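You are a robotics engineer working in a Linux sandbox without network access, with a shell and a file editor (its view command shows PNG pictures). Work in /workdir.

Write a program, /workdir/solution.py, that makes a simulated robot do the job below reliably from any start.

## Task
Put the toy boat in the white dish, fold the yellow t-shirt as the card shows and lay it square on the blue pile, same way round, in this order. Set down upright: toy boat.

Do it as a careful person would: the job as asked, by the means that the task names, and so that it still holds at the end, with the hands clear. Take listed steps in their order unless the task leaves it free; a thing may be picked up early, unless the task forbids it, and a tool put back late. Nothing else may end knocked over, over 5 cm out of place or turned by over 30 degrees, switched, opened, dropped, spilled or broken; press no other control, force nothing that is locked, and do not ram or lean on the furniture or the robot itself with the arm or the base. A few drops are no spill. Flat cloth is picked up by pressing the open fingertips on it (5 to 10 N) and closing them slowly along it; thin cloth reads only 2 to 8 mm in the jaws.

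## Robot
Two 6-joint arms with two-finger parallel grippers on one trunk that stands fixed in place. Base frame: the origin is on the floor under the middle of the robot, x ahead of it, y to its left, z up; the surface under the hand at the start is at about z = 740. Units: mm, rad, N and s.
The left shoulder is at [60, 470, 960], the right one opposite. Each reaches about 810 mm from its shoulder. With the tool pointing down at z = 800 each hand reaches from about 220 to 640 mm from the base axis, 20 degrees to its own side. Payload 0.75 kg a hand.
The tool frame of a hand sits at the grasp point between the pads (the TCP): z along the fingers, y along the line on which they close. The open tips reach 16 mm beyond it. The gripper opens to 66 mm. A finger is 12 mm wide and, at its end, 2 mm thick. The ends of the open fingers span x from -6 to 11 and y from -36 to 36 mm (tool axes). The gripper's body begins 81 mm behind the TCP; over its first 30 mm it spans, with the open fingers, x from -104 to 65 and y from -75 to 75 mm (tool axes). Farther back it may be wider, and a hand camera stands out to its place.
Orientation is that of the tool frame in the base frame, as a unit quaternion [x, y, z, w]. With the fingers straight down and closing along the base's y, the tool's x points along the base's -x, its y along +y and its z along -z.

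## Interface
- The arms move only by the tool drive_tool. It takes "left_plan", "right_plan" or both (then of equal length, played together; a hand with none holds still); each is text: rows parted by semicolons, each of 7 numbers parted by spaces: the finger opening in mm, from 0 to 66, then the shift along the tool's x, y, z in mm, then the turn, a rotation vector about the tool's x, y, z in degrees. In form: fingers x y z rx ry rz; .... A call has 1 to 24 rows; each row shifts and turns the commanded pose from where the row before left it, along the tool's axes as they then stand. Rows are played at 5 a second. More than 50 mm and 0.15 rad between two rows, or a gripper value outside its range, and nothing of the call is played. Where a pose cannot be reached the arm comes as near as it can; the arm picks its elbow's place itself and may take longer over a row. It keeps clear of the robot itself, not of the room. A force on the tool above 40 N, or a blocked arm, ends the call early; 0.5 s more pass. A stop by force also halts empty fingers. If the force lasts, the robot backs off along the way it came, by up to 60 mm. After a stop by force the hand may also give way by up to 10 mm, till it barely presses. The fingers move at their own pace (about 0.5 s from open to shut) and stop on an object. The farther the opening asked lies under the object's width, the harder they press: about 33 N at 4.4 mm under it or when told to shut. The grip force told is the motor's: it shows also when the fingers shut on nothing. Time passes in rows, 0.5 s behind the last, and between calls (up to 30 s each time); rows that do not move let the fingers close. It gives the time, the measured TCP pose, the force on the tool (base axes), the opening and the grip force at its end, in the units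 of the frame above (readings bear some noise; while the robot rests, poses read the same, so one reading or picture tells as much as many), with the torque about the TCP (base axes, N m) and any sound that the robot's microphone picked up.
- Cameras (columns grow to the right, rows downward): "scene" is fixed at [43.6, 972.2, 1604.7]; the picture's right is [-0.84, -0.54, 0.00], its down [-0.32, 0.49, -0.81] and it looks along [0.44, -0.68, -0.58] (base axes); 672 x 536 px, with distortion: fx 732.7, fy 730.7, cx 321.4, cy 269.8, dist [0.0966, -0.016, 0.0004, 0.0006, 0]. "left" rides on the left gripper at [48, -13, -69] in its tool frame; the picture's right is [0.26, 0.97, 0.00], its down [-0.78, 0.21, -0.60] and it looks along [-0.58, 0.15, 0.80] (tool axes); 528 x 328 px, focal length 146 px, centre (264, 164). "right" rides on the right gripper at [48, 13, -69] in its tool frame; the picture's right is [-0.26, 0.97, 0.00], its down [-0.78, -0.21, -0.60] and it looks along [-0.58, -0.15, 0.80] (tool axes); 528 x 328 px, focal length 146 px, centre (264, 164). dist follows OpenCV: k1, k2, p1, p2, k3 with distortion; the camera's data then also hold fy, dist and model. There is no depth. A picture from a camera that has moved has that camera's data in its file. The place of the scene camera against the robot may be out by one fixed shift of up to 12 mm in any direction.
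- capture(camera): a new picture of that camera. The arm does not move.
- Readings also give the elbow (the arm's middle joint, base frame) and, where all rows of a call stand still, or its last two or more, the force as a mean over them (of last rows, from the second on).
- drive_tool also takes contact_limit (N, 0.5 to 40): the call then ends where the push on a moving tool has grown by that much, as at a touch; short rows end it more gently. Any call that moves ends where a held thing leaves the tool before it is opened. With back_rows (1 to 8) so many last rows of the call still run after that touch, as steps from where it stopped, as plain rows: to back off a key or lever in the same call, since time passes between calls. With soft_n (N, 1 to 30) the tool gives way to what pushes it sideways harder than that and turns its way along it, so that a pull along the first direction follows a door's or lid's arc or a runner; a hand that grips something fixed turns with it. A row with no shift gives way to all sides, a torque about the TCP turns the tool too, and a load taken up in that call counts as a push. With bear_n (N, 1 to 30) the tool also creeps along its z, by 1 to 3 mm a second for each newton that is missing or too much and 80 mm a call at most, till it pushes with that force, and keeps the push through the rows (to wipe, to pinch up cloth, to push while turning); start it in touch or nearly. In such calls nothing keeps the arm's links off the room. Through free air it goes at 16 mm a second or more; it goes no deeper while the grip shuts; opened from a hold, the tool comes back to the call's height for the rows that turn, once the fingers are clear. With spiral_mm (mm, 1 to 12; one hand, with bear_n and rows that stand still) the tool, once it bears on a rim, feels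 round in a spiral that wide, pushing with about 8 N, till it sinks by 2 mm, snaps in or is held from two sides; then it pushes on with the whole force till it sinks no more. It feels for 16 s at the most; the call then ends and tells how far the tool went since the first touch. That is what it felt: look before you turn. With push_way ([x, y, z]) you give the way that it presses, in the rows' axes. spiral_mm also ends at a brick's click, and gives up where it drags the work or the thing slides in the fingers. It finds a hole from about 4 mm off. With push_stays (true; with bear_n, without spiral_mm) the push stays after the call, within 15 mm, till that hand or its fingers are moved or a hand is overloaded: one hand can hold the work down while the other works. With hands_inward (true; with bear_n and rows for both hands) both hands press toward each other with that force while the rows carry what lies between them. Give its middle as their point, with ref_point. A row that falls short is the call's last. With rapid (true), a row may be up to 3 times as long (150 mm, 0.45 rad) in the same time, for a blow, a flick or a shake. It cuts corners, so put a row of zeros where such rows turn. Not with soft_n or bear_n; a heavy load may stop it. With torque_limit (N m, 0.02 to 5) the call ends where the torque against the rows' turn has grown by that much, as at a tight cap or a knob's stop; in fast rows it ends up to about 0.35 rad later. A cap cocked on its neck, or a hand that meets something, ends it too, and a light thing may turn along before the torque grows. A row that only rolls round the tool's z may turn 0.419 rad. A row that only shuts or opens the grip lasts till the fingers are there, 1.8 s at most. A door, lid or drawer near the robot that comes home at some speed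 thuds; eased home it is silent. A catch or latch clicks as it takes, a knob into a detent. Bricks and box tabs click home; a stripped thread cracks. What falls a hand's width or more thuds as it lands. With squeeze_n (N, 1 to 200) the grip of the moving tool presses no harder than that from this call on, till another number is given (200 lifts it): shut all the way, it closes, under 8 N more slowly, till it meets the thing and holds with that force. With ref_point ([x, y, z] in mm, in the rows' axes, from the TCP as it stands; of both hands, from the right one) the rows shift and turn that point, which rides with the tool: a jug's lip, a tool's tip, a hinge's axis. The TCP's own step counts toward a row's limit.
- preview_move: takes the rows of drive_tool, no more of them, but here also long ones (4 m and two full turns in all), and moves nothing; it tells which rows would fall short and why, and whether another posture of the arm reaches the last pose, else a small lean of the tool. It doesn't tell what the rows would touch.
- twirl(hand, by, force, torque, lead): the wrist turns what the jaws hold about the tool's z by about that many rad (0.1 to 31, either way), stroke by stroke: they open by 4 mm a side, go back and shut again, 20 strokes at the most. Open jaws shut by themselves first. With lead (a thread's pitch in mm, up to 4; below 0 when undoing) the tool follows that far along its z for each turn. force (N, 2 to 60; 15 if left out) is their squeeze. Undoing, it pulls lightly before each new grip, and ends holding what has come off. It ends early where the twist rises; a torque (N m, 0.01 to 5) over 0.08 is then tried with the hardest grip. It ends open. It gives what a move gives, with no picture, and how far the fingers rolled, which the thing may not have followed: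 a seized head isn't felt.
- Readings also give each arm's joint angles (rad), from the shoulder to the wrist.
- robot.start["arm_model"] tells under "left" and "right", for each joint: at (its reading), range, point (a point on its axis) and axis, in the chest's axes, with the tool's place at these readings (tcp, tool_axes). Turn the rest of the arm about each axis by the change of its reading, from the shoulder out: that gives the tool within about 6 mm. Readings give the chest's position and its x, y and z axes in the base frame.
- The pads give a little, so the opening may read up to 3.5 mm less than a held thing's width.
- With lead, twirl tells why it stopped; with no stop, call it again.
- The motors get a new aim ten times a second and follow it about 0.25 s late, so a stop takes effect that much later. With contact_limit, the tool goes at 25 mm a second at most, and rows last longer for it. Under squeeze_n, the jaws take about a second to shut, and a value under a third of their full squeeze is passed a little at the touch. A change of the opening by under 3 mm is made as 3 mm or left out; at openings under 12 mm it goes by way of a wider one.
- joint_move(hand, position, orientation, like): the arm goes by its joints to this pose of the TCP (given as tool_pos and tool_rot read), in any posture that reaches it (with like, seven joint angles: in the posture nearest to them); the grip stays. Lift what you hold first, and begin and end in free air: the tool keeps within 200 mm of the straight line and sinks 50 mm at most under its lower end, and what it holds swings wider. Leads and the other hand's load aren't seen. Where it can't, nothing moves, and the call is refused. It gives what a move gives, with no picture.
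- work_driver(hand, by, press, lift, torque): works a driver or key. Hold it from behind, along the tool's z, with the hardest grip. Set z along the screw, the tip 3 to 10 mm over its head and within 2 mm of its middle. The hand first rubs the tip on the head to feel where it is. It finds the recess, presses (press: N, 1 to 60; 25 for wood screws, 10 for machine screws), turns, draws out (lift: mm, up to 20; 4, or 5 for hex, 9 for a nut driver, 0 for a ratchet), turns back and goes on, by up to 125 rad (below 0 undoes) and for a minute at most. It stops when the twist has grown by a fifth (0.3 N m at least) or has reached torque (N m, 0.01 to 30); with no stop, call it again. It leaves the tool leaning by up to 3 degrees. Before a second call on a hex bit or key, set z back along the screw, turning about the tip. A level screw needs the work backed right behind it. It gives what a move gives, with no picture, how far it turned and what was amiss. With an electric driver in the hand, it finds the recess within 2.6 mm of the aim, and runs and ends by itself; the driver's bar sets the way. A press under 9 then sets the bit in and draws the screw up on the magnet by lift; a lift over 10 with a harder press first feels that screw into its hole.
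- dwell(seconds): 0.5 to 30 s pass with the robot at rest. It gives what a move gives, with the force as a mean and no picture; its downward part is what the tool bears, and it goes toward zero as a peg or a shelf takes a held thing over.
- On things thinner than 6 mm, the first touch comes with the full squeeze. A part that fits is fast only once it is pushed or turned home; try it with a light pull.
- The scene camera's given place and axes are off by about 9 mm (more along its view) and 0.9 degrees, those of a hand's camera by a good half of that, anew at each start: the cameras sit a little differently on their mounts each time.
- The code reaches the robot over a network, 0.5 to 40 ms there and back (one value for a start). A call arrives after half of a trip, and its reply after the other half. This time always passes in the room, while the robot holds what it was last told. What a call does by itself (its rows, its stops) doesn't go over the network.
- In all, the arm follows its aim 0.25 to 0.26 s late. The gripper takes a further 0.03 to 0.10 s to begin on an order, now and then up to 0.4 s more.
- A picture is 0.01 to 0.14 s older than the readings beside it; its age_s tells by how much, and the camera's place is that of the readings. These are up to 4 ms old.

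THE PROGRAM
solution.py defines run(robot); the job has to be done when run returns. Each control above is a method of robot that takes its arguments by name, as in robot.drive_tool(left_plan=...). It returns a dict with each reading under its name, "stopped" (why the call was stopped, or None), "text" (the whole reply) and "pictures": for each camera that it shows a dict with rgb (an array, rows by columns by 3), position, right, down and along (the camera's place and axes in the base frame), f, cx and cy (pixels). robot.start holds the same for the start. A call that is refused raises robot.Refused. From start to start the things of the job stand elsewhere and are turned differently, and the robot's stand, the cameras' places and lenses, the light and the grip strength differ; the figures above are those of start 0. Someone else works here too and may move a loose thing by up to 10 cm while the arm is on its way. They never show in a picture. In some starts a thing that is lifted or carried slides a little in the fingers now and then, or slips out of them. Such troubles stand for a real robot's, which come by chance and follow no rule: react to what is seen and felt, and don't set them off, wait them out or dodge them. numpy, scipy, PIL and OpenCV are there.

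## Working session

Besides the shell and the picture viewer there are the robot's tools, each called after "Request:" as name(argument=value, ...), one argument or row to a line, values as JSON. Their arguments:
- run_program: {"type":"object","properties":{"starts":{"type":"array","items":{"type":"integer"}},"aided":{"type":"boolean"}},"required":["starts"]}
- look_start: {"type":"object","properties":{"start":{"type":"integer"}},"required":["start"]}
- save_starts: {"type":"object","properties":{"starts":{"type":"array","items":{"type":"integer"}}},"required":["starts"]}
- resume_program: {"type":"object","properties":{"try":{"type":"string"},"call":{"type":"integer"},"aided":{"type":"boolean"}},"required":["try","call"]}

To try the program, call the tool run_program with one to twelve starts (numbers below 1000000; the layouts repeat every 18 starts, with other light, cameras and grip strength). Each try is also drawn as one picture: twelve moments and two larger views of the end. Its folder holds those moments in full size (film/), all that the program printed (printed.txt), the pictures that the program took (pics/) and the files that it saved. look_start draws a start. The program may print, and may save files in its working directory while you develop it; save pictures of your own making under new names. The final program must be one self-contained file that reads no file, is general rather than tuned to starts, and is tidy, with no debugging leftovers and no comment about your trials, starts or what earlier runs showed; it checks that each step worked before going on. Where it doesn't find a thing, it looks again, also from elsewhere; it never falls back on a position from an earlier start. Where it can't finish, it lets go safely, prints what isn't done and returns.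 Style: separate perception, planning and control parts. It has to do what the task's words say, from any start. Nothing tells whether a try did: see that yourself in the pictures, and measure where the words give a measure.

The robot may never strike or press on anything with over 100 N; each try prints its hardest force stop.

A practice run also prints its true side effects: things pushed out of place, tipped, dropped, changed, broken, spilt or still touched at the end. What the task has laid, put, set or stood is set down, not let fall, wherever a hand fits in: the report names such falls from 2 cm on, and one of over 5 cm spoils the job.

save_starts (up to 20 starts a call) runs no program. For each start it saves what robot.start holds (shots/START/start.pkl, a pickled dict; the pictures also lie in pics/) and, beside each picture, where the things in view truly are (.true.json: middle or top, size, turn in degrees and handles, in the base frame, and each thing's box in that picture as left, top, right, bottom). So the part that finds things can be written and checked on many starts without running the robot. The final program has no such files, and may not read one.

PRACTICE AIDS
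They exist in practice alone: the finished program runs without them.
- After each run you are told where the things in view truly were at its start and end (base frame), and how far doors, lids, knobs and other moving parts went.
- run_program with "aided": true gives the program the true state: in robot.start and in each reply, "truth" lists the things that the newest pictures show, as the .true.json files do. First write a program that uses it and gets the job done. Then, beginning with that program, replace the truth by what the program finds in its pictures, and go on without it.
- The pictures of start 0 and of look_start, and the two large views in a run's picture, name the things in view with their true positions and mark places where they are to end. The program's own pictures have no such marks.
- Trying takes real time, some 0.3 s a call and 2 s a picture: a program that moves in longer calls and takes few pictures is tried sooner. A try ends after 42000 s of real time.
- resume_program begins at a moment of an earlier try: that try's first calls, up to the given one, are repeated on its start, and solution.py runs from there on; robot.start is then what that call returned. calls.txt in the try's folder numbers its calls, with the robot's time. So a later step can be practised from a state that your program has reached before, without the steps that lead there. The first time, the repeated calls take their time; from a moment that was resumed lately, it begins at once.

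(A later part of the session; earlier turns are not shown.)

```bash
cd /workdir; cat dev/src/p00_head.py dev/src/p10_kin.py dev/src/p20_control.py
```

```text
"""Put the toy boat in the dish, then fold the yellow t-shirt and lay it on the blue pile.

Parts: geometry and kinematics, control, perception, planning, and the job's steps.
Lengths are in mm, angles in rad, positions in the robot's base frame.
"""
import itertools
from collections import namedtuple

import cv2
import numpy as np
from scipy import ndimage
from scipy.optimize import least_squares
from scipy.spatial import cKDTree
from scipy.spatial.transform import Rotation

class DBG: pass  #DBG
HANDS = ("left", "right")
TABLE_Z = 740.0
UP = np.array([0.0, 0.0, 1.0])


class Trouble(Exception):
    """A step of the job could not be done."""


class OutOfReach(Trouble):
    """A planned move leads where an arm cannot go."""


# ======================================================================================
# Geometry and kinematics
# ======================================================================================

SHOULDER = {"left": np.array([60.0, 470.0, 960.0]), "right": np.array([60.0, -470.0, 960.0])}
MIRROR = {"left": -1.0, "right": 1.0}
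UPPER_ARM = np.array([60.0, 0.0, 300.0])
UPPER_ARM_LOWEST = 1.385
FOREARM = 300.0
WRIST_TO_TCP, WRIST_SPAN = 199.7, 590.0
TCP_TO_TIP, TIP_TO_BODY = 16.0, 97.0
TRUNK_FACE, TRUNK_TOP = 170.0, 865.0
JOINT_LOW = np.array([-3.05, -1.81, 0.2, -3.05, -1.83, -3.05])
JOINT_HIGH = np.array([3.05, 1.22, 3.10, 3.05, 2.19, 3.05])

Pose = namedtuple("Pose", "p R")


def other(hand):
    return "left" if hand == "right" else "right"


def norm(v):
    return np.linalg.norm(v, axis=-1)


def unit(v):
    v = np.asarray(v, float)
    return v / np.maximum(norm(v), 1e-9)[..., None]


def wrap(angle):
    return (angle + np.pi) % (2 * np.pi) - np.pi


def heading(v):
    return np.arctan2(v[1], v[0])


def direction(angle):
    return np.array([np.cos(angle), np.sin(angle)])


def left_of(v):
    return np.array([-v[1], v[0]])


def at_height(xy, z):
    xy = np.asarray(xy, float)[..., :2]
    return np.concatenate([xy, np.full(xy.shape[:-1] + (1,), z)], axis=-1)


def rot_y(angle):
    c, s = np.cos(angle), np.sin(angle)
    return np.array([[c, 0, s], [0, 1, 0], [-s, 0, c]])


def rot_z(angle):
    c, s = np.cos(angle), np.sin(angle)
    return np.array([[c, -s, 0], [s, c, 0], [0, 0, 1]])


def turned(points, angle):
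    return np.asarray(points, float) @ rot_z(angle)[:2, :2].T


def from_rotvec(vector):
    return Rotation.from_rotvec(vector).as_matrix()


def to_rotvec(matrix):
    return Rotation.from_matrix(matrix).as_rotvec()


def blend(a, b, t):
    return Pose(a.p + (b.p - a.p) * t, a.R @ from_rotvec(to_rotvec(a.R.T @ b.R) * t))


def tool_axes(yaw, lean=0.0, toward=None):
    """Fingers down and closing across `yaw`, then leaned to point toward an azimuth."""
    toward = yaw if toward is None else toward
    axis = np.array([np.sin(toward), -np.cos(toward), 0.0])
    return from_rotvec(axis * lean) @ rot_z(yaw) @ np.diag([-1.0, 1.0, -1.0])


def tip_pose(tip, axes):
    """The tool pose that has the middle between the fingertips at `tip`."""
    return Pose(np.asarray(tip, float) - axes[:, 2] * TCP_TO_TIP, axes)


def tip_of(pose):
    return pose.p + pose.R[:, 2] * TCP_TO_TIP


def forward(hand, q):
    sign = MIRROR[hand]
    upper = rot_z(sign * q[0]) @ rot_y(q[1])
    fore = upper @ rot_y(q[2])
    axes = fore @ rot_z(sign * q[3]) @ rot_y(q[4]) @ rot_z(sign * q[5])
    wrist = SHOULDER[hand] + upper @ UPPER_ARM + fore[:, 2] * FOREARM
    return Pose(wrist + axes[:, 2] * WRIST_TO_TCP, axes)


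def inverse(hand, pose):
    """Joint angles with the elbow up and the wrist bent down; None when out of reach."""
    sign, upper = MIRROR[hand], norm(UPPER_ARM)
    crank = np.arctan2(UPPER_ARM[0], UPPER_ARM[2])
    wrist = pose.p - pose.R[:, 2] * WRIST_TO_TCP - SHOULDER[hand]
    span = norm(wrist)
    if not 60 < span < upper + FOREARM:
        return None
    swing = heading(wrist)
    rise = np.arccos((upper ** 2 + span ** 2 - FOREARM ** 2) / (2 * upper * span))
    shoulder = np.arctan2(norm(wrist[:2]), wrist[2]) - rise - crank
    elbow = np.arccos((span ** 2 - upper ** 2 - FOREARM ** 2) / (2 * upper * FOREARM)) + crank
    rest = (rot_z(swing) @ rot_y(shoulder + elbow)).T @ pose.R
    return np.array([sign * swing, shoulder, elbow, sign * np.arctan2(rest[1, 2], rest[0, 2]),
                     np.arccos(np.clip(rest[2, 2], -1, 1)), sign * np.arctan2(rest[2, 1], -rest[2, 0])])


def within_span(hand, pose):
    """Whether shoulder and elbow bring the wrist to this pose with a margin."""
    wrist = pose.p - pose.R[:, 2] * WRIST_TO_TCP - SHOULDER[hand]
    lowest_elbow = np.array([np.sin(UPPER_ARM_LOWEST), np.cos(UPPER_ARM_LOWEST)]) * norm(UPPER_ARM)
    in_plane = np.array([norm(wrist[:2]), wrist[2]])
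    return 60 < norm(wrist) < WRIST_SPAN and (in_plane[1] > lowest_elbow[1] or norm(in_plane - lowest_elbow) < FOREARM)


def clear_of_trunk(pose):
    """Whether the gripper stays off the robot's trunk, a low slab behind the table's edge."""
    tip = tip_of(pose)
    body = tip - pose.R[:, 2] * TIP_TO_BODY
    return tip[2] > TRUNK_TOP or (tip[0] > 205 and body[0] > 268 - 0.3 * (tip[2] - TABLE_Z))


def reachable(hand, pose):
    """Whether the arm takes this pose inside its limits and away from singular postures."""
    if not (within_span(hand, pose) and clear_of_trunk(pose)):
        return False
    q = inverse(hand, pose)
    return bool(np.all(q > JOINT_LOW + 0.1) and np.all(q < JOINT_HIGH - 0.02)
                and 0.2 < q[4] < 2.07 and abs(q[3]) < 1.9 and abs(q[5]) < 2.9)


# The gripper's body, its camera, its fingers and the wrist, as corners of boxes in the tool's axes.
GRIPPER_BOXES = np.array([[[-104, -75, -135], [65, 75, -81]], [[28, -34, -95], [62, 34, -60]],
                          [[-15, -50, -81], [15, 50, -20]], [[-8, -30, -20], [11, 30, 16]],
                          [[-50, -50, -250], [50, 50, -135]]], float)
GRIPPER_POINTS = np.array([point for box in GRIPPER_BOXES for point in itertools.product(*np.linspace(*box, 4).T)])


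def body_points(pose):
    """Points all over the gripper behind its fingers."""
    return pose.p + GRIPPER_POINTS[GRIPPER_POINTS[:, 2] < -50] @ pose.R.T


def hand_gap(a, b):
    """About how much room is left between two grippers at these poses."""
    def gap(one, two):
        points = (one.p + GRIPPER_POINTS @ one.R.T - two.p) @ two.R
        beyond = np.maximum(GRIPPER_BOXES[:, 0] - points[:, None], points[:, None] - GRIPPER_BOXES[:, 1])
        return norm(np.maximum(beyond, 0)).min()

    return 200.0 if norm(a.p - b.p) > 520 else min(gap(a, b), gap(b, a))


def azimuth(hand, point):
    return heading(np.asarray(point)[:2] - SHOULDER[hand][:2])


def leaned(pose, angle, toward):
    """The pose turned about its fingertips, so that it points more toward an azimuth."""
    return tip_pose(tip_of(pose), from_rotvec(np.array([np.sin(toward), -np.cos(toward), 0.0]) * angle) @ pose.R)


def yaw_of(axes):
    """The tool's yaw, once its lean is taken out."""
    upright = from_rotvec(unit(np.cross(axes[:, 2], -UP)) * np.arccos(np.clip(-axes[2, 2], -1, 1))) @ axes
    return heading(-upright[:, 0])


def made_reachable(hand, pose):
    """The pose with as little lean added or taken away as lets the arm reach it; None if none does."""
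    if reachable(hand, pose):
        return pose
    tip = tip_of(pose)
    for share in (0.0, 0.5, 1.0):
        start = tip_pose(tip, blend(pose, Pose(tip, tool_axes(yaw_of(pose.R))), share).R)
        straight_wrist = within_span(hand, start) and inverse(hand, start)[4] < 1.2
        for sign, angle in itertools.product((-1, 1) if straight_wrist else (1, -1), np.arange(0.0, 1.7, 0.02)):
            trial = leaned(start, sign * angle, azimuth(hand, tip))
            for _ in range(20):
                trial = trial if clear_of_trunk(trial) else leaned(trial, 0.04, np.pi)
            if reachable(hand, trial):
                return trial
    return None


def kept_apart(poses, movable, gap):
    """Both hands' poses, the movable ones leaned back from each other until the gap is kept; or None."""
    poses = dict(poses)
    for _ in range(20):
        if hand_gap(*poses.values()) >= gap:
            return poses
        for hand in movable:
            trial = leaned(poses[hand], 0.04, heading(tip_of(poses[other(hand)]) - tip_of(poses[hand])))
            if reachable(hand, trial) and body_points(trial)[:, 2].min() > TABLE_Z + 8:
                poses[hand] = trial
    return None


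# ======================================================================================
# Control
# ======================================================================================

OPEN, SHUT = 66.0, 0.0
ROWS_PER_CALL = 24
ROW_SHIFT, ROW_TURN = 46.0, 0.135
HAND_GAP = 14.0

Leg = namedtuple("Leg", "poses grips step rows", defaults=({}, {}, 44.0, 1))


class Arms:
    """Moves both hands to true poses.

    The robot takes steps relative to its last command, so that command is tracked here.
    `offset` holds the calibrated errors of the joint readings, `push` what is added to
    the commanded joints to overcome their friction. After a stop a hand is `adrift`: its
    command is known only roughly until it is anchored again.
    """

    def __init__(self, robot):
        self.robot = robot
        self.offset = {hand: np.zeros(6) for hand in HANDS}
        self.push = {hand: np.zeros(6) for hand in HANDS}
        self.grip = {hand: OPEN for hand in HANDS}
        self.read, self.opening, self.force = {}, {}, {}
        self.adrift = set(HANDS)
        self._note(robot.start)
        self.command = dict(self.read)
        self.goal = dict(self.read)

    def _note(self, reply):
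        self.time = reply["time_s"]
        for hand in HANDS:
            axes = Rotation.from_quat(reply[hand + "_tool_rot"]).as_matrix()
            self.read[hand] = Pose(np.array(reply[hand + "_tool_pos"], float), axes)
            self.opening[hand] = reply[hand + "_opening"]
            self.force[hand] = np.array(reply[hand + "_wrist_force"], float)

    def _shifted(self, hand, pose, change):
        q = inverse(hand, pose)
        return pose if q is None else forward(hand, q + change)

    def pose(self, hand):
        """Where the tool truly is."""
        return self._shifted(hand, self.read[hand], self.offset[hand])

    def tip(self, hand):
        return tip_of(self.pose(hand))

    def set_offsets(self, offset):
        self.offset = offset
        self.goal = {hand: self._shifted(hand, self.command[hand], offset[hand] - self.push[hand])
                     for hand in HANDS}

    def _row(self, hand, pose, grip):
        last = self.command[hand]
        aim = self._shifted(hand, pose, self.push[hand] - self.offset[hand])
        shift = np.round(last.R.T @ (aim.p - last.p), 2)
        turn = np.round(np.degrees(to_rotvec(last.R.T @ aim.R)), 3)
        self.command[hand] = Pose(last.p + last.R @ shift, last.R @ from_rotvec(np.radians(turn)))
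        return "%.1f %.2f %.2f %.2f %.3f %.3f %.3f" % (grip, *shift, *turn)

    @staticmethod
    def _count_rows(starts, ends, step, turn):
        return int(np.ceil(max([max(norm(ends[h].p - starts[h].p) / step,
                                    norm(to_rotvec(starts[h].R.T @ ends[h].R)) / turn) for h in ends] + [1])))

    def _feasible(self, poses, others):
        """The poses, leaned as far as the arms' reach and the other hand demand."""
        fixed = {hand: made_reachable(hand, pose) for hand, pose in poses.items()}
        if any(pose is None for pose in fixed.values()):
            print('UNREACHABLE', {h: (tip_of(p), p.R[:, 2]) for h, p in poses.items() if fixed[h] is None})  #DBG
            raise OutOfReach("a move would leave the arms' reach")
        fixed = kept_apart({**others, **fixed}, poses, min(hand_gap(*others.values()), HAND_GAP))
        if fixed is None:
            print('HANDS MEET', {h: tip_of(p) for h, p in poses.items()})  #DBG
            raise OutOfReach("a move would make the hands meet")
        return {hand: fixed[hand] for hand in poses}

    def _interpolate(self, legs, rapid):
        """One (poses, grips) pair for each row; every pose is one that the arm can reach."""
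        rows, poses, grips = [], dict(self.goal), dict(self.grip)
        most_shift, most_turn = np.array([ROW_SHIFT, ROW_TURN]) * (3 if rapid else 1)
        for leg in legs:
            starts, ends, grips = dict(poses), self._feasible(leg.poses, poses), {**grips, **leg.grips}
            count = max(leg.rows, self._count_rows(starts, ends, leg.step, 0.9 * most_turn))
            for t in np.arange(1, count + 1) / count:
                stop = self._feasible({hand: blend(starts[hand], ends[hand], t) for hand in ends}, poses)
                pieces = self._count_rows(poses, stop, most_shift, most_turn)
                rows += [({**poses, **{hand: blend(poses[hand], stop[hand], part) for hand in stop}}, grips)
                         for part in np.arange(1, pieces + 1) / pieces]
                poses = rows[-1][0]
        return rows

    def move(self, *legs, **options):
        """Plays the legs one after the other; False if the robot stopped or fell short on the way."""
        hands = [h for h in HANDS if any(h in leg.poses or h in leg.grips for leg in legs)]
        if any(leg.step > ROW_SHIFT for leg in legs):
            options["rapid"] = True
        rows = self._interpolate(legs, "rapid" in options)
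        for first in range(0, len(rows), ROWS_PER_CALL):
            part = rows[first:first + ROWS_PER_CALL]
            plans = {hand + "_plan": ";".join(self._row(hand, poses[hand], grips[hand]) for poses, grips in part)
                     for hand in hands}
            reply = self.robot.drive_tool(**plans, **options)
            self._note(reply)
            self.goal, self.grip = part[-1]
            if reply["stopped"] or "out of reach" in reply["text"]:
                print('TEXT', reply["text"][reply["text"].find('chest axes') + 60:][:400].replace('\n', ' / '))  #DBG
                for hand in hands:
                    self._restart_from_reading(hand)
                return False
        return True

    def _restart_from_reading(self, hand):
        self.adrift.add(hand)
        self.command[hand] = self.read[hand]
        self.goal[hand] = self.pose(hand)
        self.push[hand] = np.zeros(6)

    def go(self, poses, step=44.0):
        """A straight move that ends at rest."""
        return self.move(Leg(poses, step=step), Leg())

    def anchor(self, hand, pose):
        """A move in free air to an absolute pose, which makes the tracked command exact."""
        aim = self._shifted(hand, pose, -self.offset[hand])
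        self._note(self.robot.joint_move(hand=hand, position=aim.p.tolist(),
                                         orientation=Rotation.from_matrix(aim.R).as_quat().tolist()))
        self.command[hand], self.goal[hand], self.push[hand] = aim, pose, np.zeros(6)
        self.adrift.discard(hand)

    def settle(self, hands, tolerance=2.0, tries=3):
        """Works off what friction leaves between the goal and the true fingertips."""
        for _ in range(tries):
            off = [h for h in hands if norm(self.tip(h) - tip_of(self.goal[h])) > tolerance]
            if not off:
                return
            for hand in off:
                error = inverse(hand, self.goal[hand]) - inverse(hand, self.pose(hand))
                self.push[hand] = np.clip(self.push[hand] + error, -0.035, 0.035)
            self.move(Leg({hand: self.goal[hand] for hand in off}))

    def capture(self, hand):
        return Shot(hand, self.robot.capture(camera=hand)["pictures"][hand], self.read[hand], self.opening[hand])
```

```bash
cd /workdir; cat dev/src/p50_plan.py dev/src/p55_clothplan.py
```

```text
# ======================================================================================
# Planning: poses of the hands
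# ======================================================================================

CAMERA_MOUNT = np.array([48.0, 0.0, -69.0])


def least_lean(hand, pose_at, most=1.65):
    """The first of the poses pose_at(lean) that the arm reaches, or None."""
    for lean in np.arange(0.0, most, 0.02):
        pose = pose_at(lean)
        if within_span(hand, pose):
            return pose if reachable(hand, pose) else None
    return None


def clear_of_things(pose, room):
    """Whether the gripper's body stays above the pile, the dish and the table, and off the card."""
    points = body_points(pose)
    floor = np.select([room.card.distance(points) < 0, room.pile.distance(points) < 15, room.dish.distance(points) < 10],
                      [TABLE_Z + 280, room.pile_z + 15, TABLE_Z + 45], TABLE_Z)
    return bool(np.all(points[:, 2] > floor))


def pinch_choices(room, hand, grasp, z):
    """(cost, pose) with both fingertips level; cheap ones are upright and close along the wanted direction."""
    tip, toward, closing = at_height(grasp.point, z), azimuth(hand, grasp.point), grasp.inward
    yaws, leans = np.meshgrid(closing + np.radians(np.arange(0, 360, 15)), np.arange(-0.6, 0.95, 0.06))
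    askew = np.abs(wrap(yaws - toward))
    cost = 0.6 * wrap(2 * (yaws + np.pi / 2 - closing)) ** 2 / 4 + leans ** 2 + 0.01 * askew
    if grasp.facing is not None:
        cost[np.abs(wrap(yaws - grasp.facing)) > 1.2] = np.inf
    setback = np.moveaxis(direction(yaws) * np.sin(leans), 0, -1) * (WRIST_TO_TCP + TCP_TO_TIP)
    cost[(norm(tip[:2] - SHOULDER[hand][:2] - setback) > WRIST_SPAN) | (askew > 2.1)] = np.inf
    poses = ((cost.flat[k], tip_pose(tip, tool_axes(yaws.flat[k], leans.flat[k])))
             for k in np.argsort(cost, axis=None)[:np.isfinite(cost).sum()])
    return [choice for choice in poses if reachable(hand, choice[1]) and clear_of_things(choice[1], room)]


def pinch_poses(room, grasps, z, holding={}):
    """Poses for one or two hands that pinch, clear of each other and of a hand that is holding; or None."""
    choices = {hand: pinch_choices(room, hand, grasp, z) for hand, grasp in grasps.items()}
    if len(grasps) + len(holding) > 1:
        choices = {hand: own[:40] + own[40::4] for hand, own in choices.items()}
    choices.update({hand: [(0.0, pose)] for hand, pose in holding.items()})
    for choice in sorted(itertools.product(*choices.values()), key=lambda pair: sum(c[0] for c in pair)):
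        poses = [pose for _, pose in choice]
        if len(poses) == 1 or hand_gap(*poses) > 16:
            return dict(zip(grasps, poses))
    return None


def off_the_things(room, grasp):
    """The grasp moved into the cloth as far as it takes for the fingers to miss the pile and the dish."""
    for inset in np.arange(0.0, 61.0, 5.0):
        point = inside(grasp, inset).point
        if room.pile.distance(point) > 36 and room.dish.distance(point) > 24 and point[0] > 212:
            return inside(grasp, inset)
    return None


def inside(grasp, inset):
    return grasp._replace(point=grasp.point + direction(grasp.inward) * inset)


def view_pose(hand, target, distance, yaw=None):
    """Has the hand's camera look at a point, from as steeply above as it can."""
    toward = azimuth(hand, target)

    def pose_at(lean):
        axes = tool_axes(toward if yaw is None else yaw, lean, toward)
        sight = axes @ unit([-0.07, 0.0, 1.0])
        return Pose(np.asarray(target, float) - sight * distance - axes @ CAMERA_MOUNT, axes)

    return least_lean(hand, pose_at, 1.2)


def moved(pose, shift):
    return Pose(pose.p + shift, pose.R)


# ======================================================================================
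# Planning: the boat
# ======================================================================================

DECK_Z = TABLE_Z + 15
DISH_FLOOR, DISH_RIM, HEAP_HEIGHT = 5.0, 22.0, 85.0

Berth = namedtuple("Berth", "centre z yaw cost")
Carry = namedtuple("Carry", "hand take stand")


def boat_grip(hand, tip, yaw, pitch):
    """A pose that closes across a hull lying along `yaw`, rolled only as far as the reach demands."""
    side = yaw + np.copysign(np.pi / 2, wrap(azimuth(hand, tip) - yaw))
    roll_axis = np.array([np.sin(side), -np.cos(side), 0.0])
    return least_lean(hand, lambda roll: tip_pose(tip, from_rotvec(roll_axis * roll) @ tool_axes(yaw, pitch)), 0.6)


def plan_boat_carry(hand, boat, berths):
    """Poses to take the boat and to stand it in one of the berths, with the jaws as level as can be."""
    hold = np.array([-0.1 * boat.size[0], 0.0])
    best, best_cost = None, np.inf
    for flip, pitch in itertools.product((0, np.pi), np.arange(0.0, 0.8, 0.1)):
        take = boat_grip(hand, at_height(boat.world(hold), TABLE_Z + 5), boat.yaw + flip, pitch)
        if take is None or abs(wrap(boat.yaw + flip - azimuth(hand, boat.centre))) > 2.0:
            continue
        for berth, nod in itertools.product(berths, (0.0, -0.15, 0.15, -0.3, 0.3)):
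            cost = take.R[2, 1] ** 2 + 0.1 * pitch ** 2 + nod ** 2 + berth.cost
            if cost < best_cost:
                tip = at_height(berth.centre + turned(hold, berth.yaw - flip), berth.z + 5 + 20 * abs(nod))
                stand = boat_grip(hand, tip, berth.yaw, pitch + nod)
                if stand is not None and cost + stand.R[2, 1] ** 2 < best_cost:
                    best, best_cost = Carry(hand, take, stand), cost + stand.R[2, 1] ** 2
    return best


def plan_boat(room, shirt, boat):
    """Straight into the dish if one hand can do that well, else first to where the other takes over."""
    nearest = min(HANDS, key=lambda hand: norm(room.dish.centre - SHOULDER[hand][:2]))
    direct = plan_boat_carry(nearest, boat, dish_berths(nearest, room.dish))
    if direct is not None and abs(direct.take.R[2, 1]) < 0.33:
        return direct
    return plan_boat_carry(other(nearest), boat, handover_berths(other(nearest), room, shirt, boat)) or direct


def dish_berths(hand, dish):
    return [Berth(dish.centre, TABLE_Z + DISH_FLOOR, azimuth(hand, dish.centre) + off, 0.02 * abs(off))
            for off in (0, -0.3, 0.3, -0.6, 0.6)]


def handover_berths(hand, room, shirt, boat):
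    """Free spots on the table where the other hand can take the boat over and go on to the dish."""
    taker, spots = other(hand), ROOM.xy[::5, ::5].reshape(-1, 2)
    heap = ROOM.depth(shirt)
    free = np.minimum.reduce([room.dish.distance(spots), room.pile.distance(spots), -ROOM.sample(heap, spots),
                              room.card.distance(spots) - 40, ROOM.sample(ROOM.depth(ROOM.fill(room.table)), spots)])
    reach = np.maximum(*(norm(spots - SHOULDER[h][:2]) for h in HANDS))
    over_heap = (ROOM.sample(heap, np.linspace(spots, room.dish.centre, 8)) > 0).mean(axis=0)
    way = norm(spots - boat.centre) + norm(spots - room.dish.centre)
    cost = (np.maximum(reach - 600, 0) + 6 * np.maximum(45 - free, 0) + 0.5 * way + 400 * over_heap) / 1000
    berths = []
    for index in np.argsort(cost)[:12]:
        spot = spots[index]
        lean = max(norm(spot - SHOULDER[taker][:2]) - 560, 0) / 220
        for yaw in np.radians(np.arange(-45, 46, 15)):
            roll = lean * np.sin(yaw - azimuth(taker, spot))
            berths.append(Berth(spot, TABLE_Z, yaw, cost[index] + roll ** 2))
    return berths


def obstacle_heights(room, shirt):
    """How high a carried boat has to be over each cell of the ROOM grid."""
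    heights = np.zeros(ROOM.shape)
    for near, height in ((room.dish.distance(ROOM.xy) < 55, DISH_RIM),
                         (room.pile.distance(ROOM.xy) < 55, room.pile_z - TABLE_Z + 8),
                         (ROOM.depth(shirt) > -35, HEAP_HEIGHT)):
        heights[near] = np.maximum(heights[near], height)
    return heights


def low_route(start, end, heights):
    """Points from start to end, as (x, y, lift), that go round high things rather than over them."""
    best, best_cost = None, np.inf
    share = np.linspace(0, 1, int(norm(end - start) / 30) + 3)
    for bulge in np.arange(-120, 121, 15):
        points = start + np.outer(share, end - start) + np.outer(np.sin(np.pi * share), left_of(unit(end - start))) * bulge
        lift = ndimage.maximum_filter1d(ROOM.sample(heights, points), 3) + 16
        cost = lift.sum() + abs(bulge)
        if cost < best_cost:
            best, best_cost = np.column_stack([points, lift]), cost
    return best


# ======================================================================================
# Planning: where the shirt is laid
# ======================================================================================

PINCH_REACH = 720.0
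EDGE_INSET = 12.0
SHIRT_FOOTPRINT = traced([(0, 52), (45, 135), (110, 222), (190, 195), (180, 158), (430, 156), (430, -156),
                          (180, -158), (190, -195), (110, -222), (45, -135), (0, -52)], 30)


def reach_at(z):
    """How far from its shoulder's axis a hand brings its fingertips at this height."""
    return np.interp(z - TABLE_Z, [0, 50, 160, 260, 360, 460, 520], [722, 752, 778, 778, 768, 740, 718])


def shift_into_reach(tips):
    """The same small shift added to all of {hand: point}, so that the hands get there."""
    shift = np.zeros(3)
    for _ in range(20):
        for hand, tip in tips.items():
            out = (tip + shift - SHOULDER[hand])[:2]
            shift[:2] -= unit(out) * max(norm(out) - reach_at(tip[2]), 0)
            shift[0] += max(215 - (tip + shift)[0], 0) * (tip[2] < TRUNK_TOP + 20)
    return {hand: tip + shift for hand, tip in tips.items()}


def free_table(room):
    """For each cell of the ROOM grid, how far cloth lying there is from harm."""
    return np.minimum.reduce([room.pile.distance(ROOM.xy), room.dish.distance(ROOM.xy) - 12,
                              room.card.distance(ROOM.xy) - 10, ROOM.depth(ROOM.fill(room.table)) + 30,
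                              ROOM.xy[..., 0] - TRUNK_FACE])


def margins(room, origins, yaw, footprint, reaches):
    """For each origin, the room to spare round a footprint and in the (hand, point, distance) reaches."""
    spare = [ROOM.sample(free_table(room), origins[:, None] + turned(footprint, yaw), -100.0).min(axis=1)]
    spare += [most - norm(origins + turned(point, yaw) - SHOULDER[hand][:2]) for hand, point, most in reaches]
    return -10 * np.logaddexp.reduce(-np.array(spare) / 10)


def best_frame(room, grid, yaws, footprint, reaches):
    """Of the frames with an origin on the grid and one of the yaws (degrees), the one with most to spare."""
    origins, yaws = grid.xy.reshape(-1, 2), np.radians(yaws)
    spare = np.array([margins(room, origins, yaw, footprint, reaches) for yaw in yaws])
    best_yaw, best_origin = np.unravel_index(spare.argmax(), spare.shape)
    print('best_frame', origins[best_origin], np.degrees(yaws[best_yaw]), spare.max())  #DBG
    return Frame(origins[best_origin], yaws[best_yaw])


def plan_open_lay(room):
    """Where a shirt that hangs from two tips first touches the table; it is laid from there along -u."""
    footprint = traced([(-350, 250), (-290, 250), (-240, 175), (-90, 175), (-90, -175), (-240, -175),
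                        (-290, -250), (-350, -250)], 30)
    return best_frame(room, Grid((480, -340), (660, 0), 10), np.arange(-15, 31, 5), footprint,
                      [("left", (0, 200), 735), ("right", (0, -200), 735),
                       ("left", (-110, 150), 690), ("right", (-110, -150), 690)])


def plan_hem_swap(room):
    """Where the hem is put down so that either hand reaches either corner; u points away from the body."""
    footprint = traced([(20, 170), (20, -170), (-250, -170), (-250, 170), (20, 170)], 30)
    return best_frame(room, Grid((340, -140), (460, 60), 10), np.arange(70, 101, 5), footprint,
                      [(hand, (0, v), PINCH_REACH) for hand in HANDS for v in (-150, 150)] + [("left", (-180, 150), 750)])


def plan_sleeve_grasps(cloth, room, tried):
    """The two tips of the cloth that are likeliest its sleeves: sharp, far apart and away from the hem.

    A heap's longest lobe is rather the collar. Pairs of points in `tried` come last.
    """
    tips, hem = cloth.tips(), cloth.stitched_edge()
    worth = np.array([400 * sharpness for _, _, sharpness in tips])
    points = np.array([tip for tip, _, _ in tips]).reshape(-1, 2)
    if len(tips) > 2 and CLOTH.area(cloth.mask) < 45000:
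        worth[np.argmax(norm(points - cloth.points.mean(axis=0)) + worth)] -= 120
    elif len(hem) >= 30:
        worth -= 200 * (norm(points[:, None] - hem).min(axis=1) < 70)

    def score(pair):
        ends = points[list(pair)]
        repeats = sum(norm(ends[:, None] - earlier).min(axis=0).max() < 55 for earlier in tried)
        return worth[list(pair)].sum() + norm(ends[0] - ends[1]) - 300 * repeats + 0.1 * (ends[0, 1] - ends[1, 1])

    for pair in sorted(itertools.permutations(range(len(tips)), 2), key=score, reverse=True):
        grasps = {hand: off_the_things(room, Grasp(points[k] + direction(tips[k][1]) * 16, tips[k][1]))
                  for hand, k in zip(HANDS, pair)}
        if None not in grasps.values() and takeable(room, grasps):
            return grasps
    return None


def takeable(room, grasps):
    """Whether both hands can pinch at their grasps at once, without crossing."""
    apart = grasps["left"].point - grasps["right"].point
    return (all(norm(grasp.point - SHOULDER[hand][:2]) < PINCH_REACH for hand, grasp in grasps.items())
            and apart[1] > -80 and norm(apart) > 140 and pinch_poses(room, grasps, TABLE_Z) is not None)


def plan_strip_shift(room, frame):
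    """How far to draw the shirt along so that both hands reach what the later folds need."""
    shifts = Grid((-60, -30), (60, 130), 10).xy.reshape(-1, 2)
    footprint = traced([(0, 110), (440, 110), (440, -110), (0, -110), (0, 110)], 30)
    spare = margins(room, frame.centre + shifts, frame.yaw, footprint,
                    [("left", (415, 15), 732), ("left", (420, 72), 705), ("left", (85, 72), 735), ("right", (420, -72), 705)])
    return shifts[np.argmax(np.minimum(spare, 0) - 0.2 * norm(shifts))]


def laying_path(length):
    """(u, height, step) for hands that lay a hanging package down, centred on u = 0 and collar toward +u."""
    hang, end = length - EDGE_INSET, EDGE_INSET - length / 2
    return [(end + hang + 12, hang + 30, 34), (end + hang + 10, hang + 6, 12), (end + hang / 2 + 6, hang / 2 + 12, 22),
            (end + 22, 40, 22), (end, 14, 14)]


def plan_pile_lay(room, length, span):
    """The frame nearest to the pile's along which both hands can lay the package."""
    pile, path = room.pile, np.array(laying_path(length))
    best, best_miss = None, np.inf
    for aside, turn in itertools.product(np.arange(0, 260, 5), np.radians(np.arange(-30, 31, 2))):
        frame = Box(pile.centre - (0, aside), pile.yaw + turn, pile.size)
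        miss = np.mean(norm(frame.corners() - pile.corners()) ** 2)
        if miss < best_miss and all(np.all(norm(frame.world(path[:, :2] * (1, 0) - (0, MIRROR[hand] * span / 2)) - SHOULDER[hand][:2])
                                           <= reach_at(room.pile_z + path[:, 1])) for hand in HANDS):
            best, best_miss = frame, miss
    print('pile lay', pile, best, np.sqrt(best_miss))  #DBG
    return best


def plan_flat_lay(room):
    """The shirt's frame for folding: both hands must reach the hem, and the collar's end as well."""
    return best_frame(room, Grid((200, -400), (380, -100), 6), np.arange(10, 56, 3), SHIRT_FOOTPRINT,
                      [("left", (10, 146), 712), ("left", (415, 78), PINCH_REACH), ("left", (60, 70), PINCH_REACH),
                       ("right", (420, -146), PINCH_REACH), ("right", (415, -78), PINCH_REACH)])
```

```bash
cd /workdir; cat dev/src/p60_job.py dev/src/p70_cloth.py dev/src/p75_spread.py
```

```text
# ======================================================================================
# The job: looking round
# ======================================================================================

# x, distance to the hand's own side, z, then yaw, lean and its azimuth in degrees inward
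SURVEY_VIEWS = [(330, 170, 1090, 0, 8, 0), (400, 170, 1090, 10, 35, 10), (340, 160, 960, -30, 35, -5),
                (460, 190, 970, 45, 25, 50), (400, 320, 1100, 55, 35, 60), (310, 290, 990, 85, 25, 40),
                (400, 350, 950, 15, 35, 45), (340, 410, 1110, 0, 15, 0), (450, 250, 1060, -25, 25, 10),
                (250, 170, 1070, 10, 0, 0)]


def survey_pose(hand, view):
    x, side, z, *angles = view
    yaw, lean, toward = np.radians(angles)
    return Pose(np.array([x, -MIRROR[hand] * side, z], float),
                tool_axes(MIRROR[hand] * yaw, lean, MIRROR[hand] * toward))


def parked(hand):
    return survey_pose(hand, (330, 370, 1000, 15, 0, 0))


class Bench:
    """The robot at its table: arms, cameras and what stands where."""

    def __init__(self, robot):
        self.arms = Arms(robot)
        self.eyes = self.room = None
        self.busy = set()

    def survey(self):
        """Calibrates arms and cameras on a round of pictures, and finds the things in them."""
        arms, shots = self.arms, []
        for hand in HANDS:
            arms.anchor(hand, survey_pose(hand, SURVEY_VIEWS[0]))
        for view in SURVEY_VIEWS:
            arms.go({hand: survey_pose(hand, view) for hand in HANDS})
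            shots += [arms.capture(hand) for hand in HANDS]
        matches = Matches(shots)
        errors, agreeing = calibrate(matches)
        if agreeing < 200:
            raise Trouble("the pictures don't agree well enough to calibrate the arms")
        arms.set_offsets({hand: errors[hand][:6] for hand in HANDS})
        self.eyes = Eyes(arms, shots, errors)
        self.dump = (shots, errors, matches.points())  #DBG
        pile_z = TABLE_Z + 42
        table, card, pile = find_table(shots), find_card(matches.points()), find_pile(shots, pile_z)
        self.room = Room(table, card, pile, pile_z, find_dish(shots, BENCH, [card, pile]))
        return shots

    def travel(self, poses, grips={}):
        """Takes empty hands to new poses, high enough over the things; the other hand makes room."""
        arms, poses = self.arms, dict(poses)
        for hand in list(poses):
            if other(hand) not in set(poses) | self.busy and norm(arms.goal[other(hand)].p - poses[hand].p) < 420:
                poses[other(hand)] = parked(other(hand))
        for hand in arms.adrift & set(poses):
            arms.move(Leg({hand: moved(arms.goal[hand], UP * max(TABLE_Z + 150 - arms.goal[hand].p[2], 0))}))
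            arms.anchor(hand, arms.goal[hand])
        try:
            self._hop(poses, grips)
        except OutOfReach:
            self._hop({hand: parked(hand) for hand in poses}, {})
            self._hop(poses, grips)

    def _hop(self, poses, grips):
        arms, legs = self.arms, []
        for share in (0.15, 0.85):
            via = {}
            for hand, pose in poses.items():
                between = blend(arms.goal[hand], pose, share)
                floor = TABLE_Z + min(125, 30 + 0.6 * norm((pose.p - arms.goal[hand].p)[:2]))
                via[hand] = moved(between, UP * max(floor - between.p[2], 0))
            legs.append(Leg(via, grips if share > 0.5 else {}, TRAVEL_STEP))
        arms.move(*legs, Leg(poses, step=40), Leg())

    def look(self, targets, distance, yaw=None):
        """One picture for each hand and its target."""
        self.travel({hand: view_pose(hand, target, distance, yaw) for hand, target in targets.items()},
                    {hand: OPEN for hand in targets})
        return [self.eyes.shoot(hand) for hand in targets]


TRAVEL_STEP = 75.0


def nearest_hand(point):
    return min(HANDS, key=lambda hand: norm(point[:2] - SHOULDER[hand][:2]))


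# ======================================================================================
# The job: the boat
# ======================================================================================

class BoatJob:
    def __init__(self, bench, shots):
        self.bench, self.arms = bench, bench.arms
        self.shirt = find_yellow(shots, bench.room, TABLE_Z + 25)
        self.boat = find_boat(shots, BENCH, DECK_Z)

    def look_at_boat(self, hand, near):
        shots = self.bench.look({hand: at_height(near, DECK_Z)}, 220)
        return find_boat(shots, Grid.around(near, 150, 1.25), DECK_Z)

    def carry(self, plan):
        hand, arms = plan.hand, self.arms
        rise = {name: UP * 20 * abs(pose.R[2, 1]) for name, pose in (("take", plan.take), ("stand", plan.stand))}
        take, stand = moved(plan.take, rise["take"]), moved(plan.stand, rise["stand"])
        self.bench.travel({hand: moved(take, UP * 40)}, {hand: 52.0})
        arms.move(Leg({hand: moved(take, UP * 6)}, step=20))
        arms.settle([hand])
        arms.move(Leg({hand: take}), Leg(grips={hand: SHUT}), squeeze_n=20)
        print('grip', arms.opening[hand], arms.tip(hand) - tip_of(take))  #DBG
        if arms.opening[hand] < 12:
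            arms.move(Leg(grips={hand: OPEN}), Leg({hand: moved(take, UP * 80)}), squeeze_n=200)
            return False
        route = low_route(tip_of(take)[:2], tip_of(stand)[:2], obstacle_heights(self.bench.room, self.shirt))
        legs = [Leg({hand: tip_pose([x, y, TABLE_Z + 8 + lift], forward(hand, joints).R)}, step=35)
                for joints, (x, y, lift) in zip(np.linspace(inverse(hand, take), inverse(hand, stand), len(route)), route)]
        held = arms.move(*legs, Leg({hand: moved(stand, UP * 12)}, step=20))
        if held:
            arms.settle([hand])
            arms.move(Leg({hand: moved(stand, -UP * 2)}, step=7), Leg())
            print('down', arms.opening[hand], arms.tip(hand) - tip_of(stand), arms.force[hand])  #DBG
        arms.move(Leg(grips={hand: 46.0}), Leg(), Leg({hand: moved(arms.goal[hand], UP * 70)}, step=25), squeeze_n=200)
        return held

    def run(self):
        near = self.boat.centre
        for _ in range(8):
            room = self.bench.room
            boat = self.look_at_boat(nearest_hand(near), near)
            print('boat', boat)  #DBG
            if room.dish.distance(boat.corners()).max() < -3:
                return
            plan = plan_boat(room, self.shirt, boat)
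            self.carry(plan)
            near = self.arms.tip(plan.hand)[:2]
        raise Trouble("the boat is not in the dish")


# ======================================================================================
# The job: handling cloth
# ======================================================================================

class Mishap(Trouble):
    """The cloth did not do what a step expected; it has to be looked at afresh."""


class ClothHands:
    """Pinches, carries and lets go of cloth with one hand or both.

    `tips` and `axes` hold where the last planned leg leaves each hand that grips the cloth.
    """

    def __init__(self, bench):
        self.bench, self.arms = bench, bench.arms
        self.tips, self.axes = {}, {}

    def _press_and_shut(self, poses, opening):
        arms = self.arms
        self.bench.travel({h: moved(pose, UP * 45) for h, pose in poses.items()}, dict.fromkeys(poses, opening))
        arms.move(Leg({h: moved(pose, UP * 16) for h, pose in poses.items()}, step=15))
        if any(arms.tip(hand)[2] > tip_of(pose)[2] + 32 for hand, pose in poses.items()):
            raise Mishap("something is in the fingers' way")
        arms.settle(list(poses), tries=1)
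        arms.move(Leg({h: moved(pose, -UP * 2) for h, pose in poses.items()}, step=9))
        arms.move(Leg(grips=dict.fromkeys(poses, opening), rows=4), bear_n=7.0)
        t0 = arms.time  #DBG
        steps = np.linspace(opening, SHUT, int(np.ceil(opening / 9)) + 1)[1:]
        arms.move(*(Leg({h: moved(pose, UP * (1.1 * k - 1)) for h, pose in poses.items()}, dict.fromkeys(poses, grip))
                    for k, grip in enumerate([*steps, SHUT])))
        print('  shut %.1f' % (arms.time - t0), *[(h, arms.opening[h], arms.robot.last[h + '_grasp_force'], tip_of(poses[h]), arms.tip(h) - tip_of(poses[h]), round(np.degrees(yaw_of(poses[h].R))), round(np.degrees(np.arccos(-poses[h].R[2, 2])))) for h in poses])  #DBG
        arms.adrift.update(poses)

    def pinch(self, grasps, opening=32.0, z=TABLE_Z):
        """Pinches up cloth with each hand at its grasp; one that stays empty tries farther inside."""
        for inset in (0.0, 10.0, 22.0):
            todo = {hand: inside(grasp, inset) for hand, grasp in grasps.items() if hand not in self.tips}
            poses = pinch_poses(self.bench.room, todo, z, {hand: self.arms.goal[hand] for hand in self.tips})
            if poses is None:
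                raise Mishap("the cloth is out of reach")
            self._press_and_shut(poses, opening)
            for hand, pose in poses.items():
                self.tips[hand], self.axes[hand] = tip_of(pose), pose.R
            self.bench.busy = set(self.tips)
            empty = [hand for hand in poses if self.arms.opening[hand] < 1.0]
            if not empty:
                return
            self.release(empty)
        raise Mishap("the fingers don't catch the cloth")

    def leg(self, tips, step=30.0):
        """Takes the fingertips straight to {hand: point}."""
        self.tips.update(tips)
        return [Leg({hand: tip_pose(tip, self.axes[hand]) for hand, tip in tips.items()}, step=step)]

    def shift(self, by, step=30.0):
        return self.leg({hand: tip + by for hand, tip in self.tips.items()}, step)

    def span(self):
        return norm(self.tips["left"] - self.tips["right"])

    def lift_apart(self, height, span):
        """Raises both hands and draws them at least `span` apart."""
        out = unit(self.tips["left"] - self.tips["right"]) * max(span - self.span(), 0) / 2
        return self.leg({hand: tip + UP * height - MIRROR[hand] * out for hand, tip in self.tips.items()})

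    def arc(self, ends, heights, end_z):
        """Takes the fingertips to {hand: place} on half an ellipse each, as a page is turned."""
        starts, legs = dict(self.tips), []
        self.axes = {hand: tool_axes(yaw_of(self.axes[hand])) for hand in ends}
        for angle in np.linspace(0, np.pi, 7)[1:]:
            share, floor = (1 - np.cos(angle)) / 2, np.interp(angle, [0, np.pi / 2], [TABLE_Z + 5, end_z])
            legs += self.leg({h: at_height(starts[h][:2] * (1 - share) + ends[h] * share, floor + heights[h] * np.sin(angle))
                              for h in ends}, 22)
        return legs

    def pair(self, frame, u, span, z, step, upright=False):
        """Takes both hands to either side of a frame's axis, turning them about their middle."""
        middle, apart = (self.tips["left"] + self.tips["right"]) / 2, self.tips["left"] - self.tips["right"]
        turn = wrap(frame.yaw + np.pi / 2 - heading(apart))
        pieces, legs = int(abs(turn) / 0.35) + 1, []
        for t in np.arange(1, pieces + 1) / pieces:
            half = at_height(direction(heading(apart) + turn * t), 0) * (norm(apart) * (1 - t) + span * t) / 2
            centre = middle * (1 - t) + at_height(frame.world((u, 0)), z) * t
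            tips = shift_into_reach({"left": centre + half, "right": centre - half})
            for hand in HANDS:
                self.axes[hand] = rot_z(turn / pieces) @ self.axes[hand]
                if upright:
                    natural = azimuth(hand, tips[hand])
                    self.axes[hand] = tool_axes(natural + np.clip(wrap(yaw_of(self.axes[hand]) - natural), -0.9, 0.9))
            legs += self.leg(tips, step)
        return legs

    def carry(self, *ways):
        """Plays lists of legs and checks that the cloth is still held."""
        if not self.arms.move(*itertools.chain(*ways)) or any(self.arms.opening[hand] < 0.6 for hand in self.tips):
            raise Mishap("the cloth slipped or the move was cut short")

    def release(self, hands=None, opening=28.0, away={}):
        """Opens the fingers and lifts them off, first a little way aside if `away` says so."""
        arms, hands = self.arms, hands or list(self.tips)
        if not hands:
            return
        aside = {hand: moved(arms.goal[hand], at_height(away.get(hand, (0, 0)), 0)) for hand in hands}
        arms.move(Leg(grips=dict.fromkeys(hands, opening)), Leg(),
                  *(Leg({hand: moved(aside[hand], UP * rise) for hand in hands}, step=step) for rise, step in ((6, 15), (70, 32))))
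        for hand in hands:
            del self.tips[hand]
        self.bench.busy = set(self.tips)


# ======================================================================================
# The job: spreading the shirt out
# ======================================================================================

HEM_SPAN = 2 * HALF_WIDTH - 24
FREE_SPAN = 272.0


class Spreader:
    """Turns a heap into a shirt that lies flat and face down.

    Stretched between two of its tips and laid down, the shirt soon shows its hem.
    Held by the hem's corners, it hangs open.
    """

    def __init__(self, bench, hands):
        self.bench, self.hands, self.arms = bench, hands, bench.arms
        self.flat = plan_flat_lay(bench.room)
        self.tried, self.wide = [], False

    def overview(self):
        shots = []
        for x in (270, 480):
            shots += self.bench.look({"left": (x, 40, TABLE_Z), "right": (x, -280, TABLE_Z)}, 400, 0.0)
        return Cloth(shots, self.bench.room, TABLE_Z + 5)

    def hang(self, frame, u, span, height, step):
        return self.hands.pair(frame, u, span, TABLE_Z + height, step, upright=True)

    def stretch(self, frame, u, height):
        """Draws the hands apart until the cloth between them holds them back; gives that distance."""
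        hands, arms = self.hands, self.arms
        span = max(hands.span(), FREE_SPAN)
        hands.carry(hands.lift_apart(100, span), self.hang(frame, u, span, height, 44))
        while span < 560 and span - norm(arms.tip("left") - arms.tip("right")) < 42:
            span += 30
            hands.carry(self.hang(frame, u, span, height, 30))
            print('   stretch %.0f %.0f' % (span, norm(arms.tip("left") - arms.tip("right"))))  #DBG
        return norm(arms.tip("left") - arms.tip("right"))

    def open_up(self, cloth):
        """Stretches the shirt between its likely sleeves and lays it down toward the robot."""
        hands, frame = self.hands, plan_open_lay(self.bench.room)
        grasps = plan_sleeve_grasps(cloth, self.bench.room, self.tried)
        if grasps is None:
            raise Trouble("the shirt is out of reach")
        DBG.show('tips', cloth, [g.point for g in grasps.values()], [cloth.stitched_edge()])  #DBG
        self.tried.append([grasp.point for grasp in grasps.values()])
        hands.pinch(grasps)
        span = self.stretch(frame, -150, 460)
        DBG.scene('stretch')  #DBG
        hands.carry(*(self.hang(frame, u, max(span - slack, FREE_SPAN), height, step)
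                      for u, height, slack, step in ((-10, 440, 0, 30), (0, 405, 0, 12), (-270, 130, 0, 42), (-350, 40, 30, 36))))
        self.wide = span > 430 and not self.wide
        self.tried = [] if self.wide else [[tip[:2] for tip in hands.tips.values()]]
        hands.release()

    def lay_flat(self, grasps):
        """Lets the shirt hang from its hem and lays it on the table, collar first."""
        hands, frame = self.hands, self.flat
        hands.pinch(grasps)
        span = max(norm(grasps["left"].point - grasps["right"].point), HEM_SPAN - 10) + 4
        hands.carry(hands.shift(UP * 70), self.hang(frame, 170, span, 380, 40),
                    self.hang(frame, 10, span, 465, 36), self.hang(frame, -10, span, 450, 12))
        DBG.scene('hem')  #DBG
        hands.carry(*(self.hang(frame, u, span, height, step)
                      for u, height, step in ((-5, 430, 20), (365, 40, 36), (390, 25, 25), (415, 7, 20))))
        hands.release(opening=24, away={hand: turned((8, -8 * MIRROR[hand]), frame.yaw) for hand in HANDS})

    def swap_hem(self, grasps):
        """Turns the hem to where each hand reaches the other's corner; gives those grasps."""
        hands, frame = self.hands, plan_hem_swap(self.bench.room)
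        hands.pinch(grasps)
        hands.carry(hands.shift(UP * 70), self.hang(frame, -180, HEM_SPAN, 220, 40),
                    self.hang(frame, -25, HEM_SPAN, 35, 36), self.hang(frame, 0, HEM_SPAN, 10, 20))
        hands.release(opening=24)
        return hem_grasps(self.overview(), self.bench.room, Frame(frame.world((14 - LENGTH, 0)), frame.yaw), True)

    def run(self):
        """Gives the frame of the shirt once it lies ready for folding."""
        hangs = 0
        for _ in range(ROUNDS):
            cloth = self.overview()
            frame, fit = cloth.find_hem()
            face_up = cloth.printed > 1200
            print('hem fit %.2f' % fit, frame, 'print', cloth.printed)  #DBG
            if fit > 0.85 and not face_up:
                whole = cloth.fit(FLAT_OUTLINE, frame)
                print('whole', whole, cloth.agreement(FLAT_OUTLINE, whole), self.flat)  #DBG
                if cloth.agreement(FLAT_OUTLINE, whole) > 0.8 and near_frame(whole, self.flat):
                    DBG.show('flat', cloth, [], [whole.world(FLAT_OUTLINE)])  #DBG
                    return whole
            try:
                if fit > 0.85 and hangs < 2:
                    hangs += 1
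                    grasps = hem_grasps(cloth, self.bench.room, frame, face_up)
                    DBG.show('hem', cloth, [g.point for g in grasps.values()], [frame.world(HEM_END)])  #DBG
                    if not takeable(self.bench.room, grasps):
                        grasps = self.swap_hem({other(hand): grasp for hand, grasp in grasps.items()})
                    self.lay_flat(grasps)
                else:
                    hangs = 0
                    self.open_up(cloth)
            except (Mishap, OutOfReach) as mishap:
                print("Starting afresh:", mishap)
                self.hands.release()
        raise Trouble("the shirt would not lie flat")


ROUNDS = 10


def hem_grasps(cloth, room, frame, face_up):
    """The hem's corners, each for the hand that has to hold it if the shirt is to be laid face down."""
    grasps = {}
    for hand in HANDS:
        side = MIRROR[hand] if face_up else -MIRROR[hand]
        outward = frame.yaw + side * np.pi / 4
        near = norm(cloth.points - frame.world((LENGTH, side * HALF_WIDTH))) < 110
        if near.any():
            grasps[hand] = off_the_things(room, Grasp(cloth.farthest(direction(outward), near, 24), outward + np.pi))
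        if grasps.get(hand) is None:
            raise Mishap("a corner of the hem can't be taken")
    return grasps


def near_frame(frame, wanted):
    ends = [(0, 0), (LENGTH, 0)]
    return norm(frame.world(ends) - wanted.world(ends)).max() < 55
```

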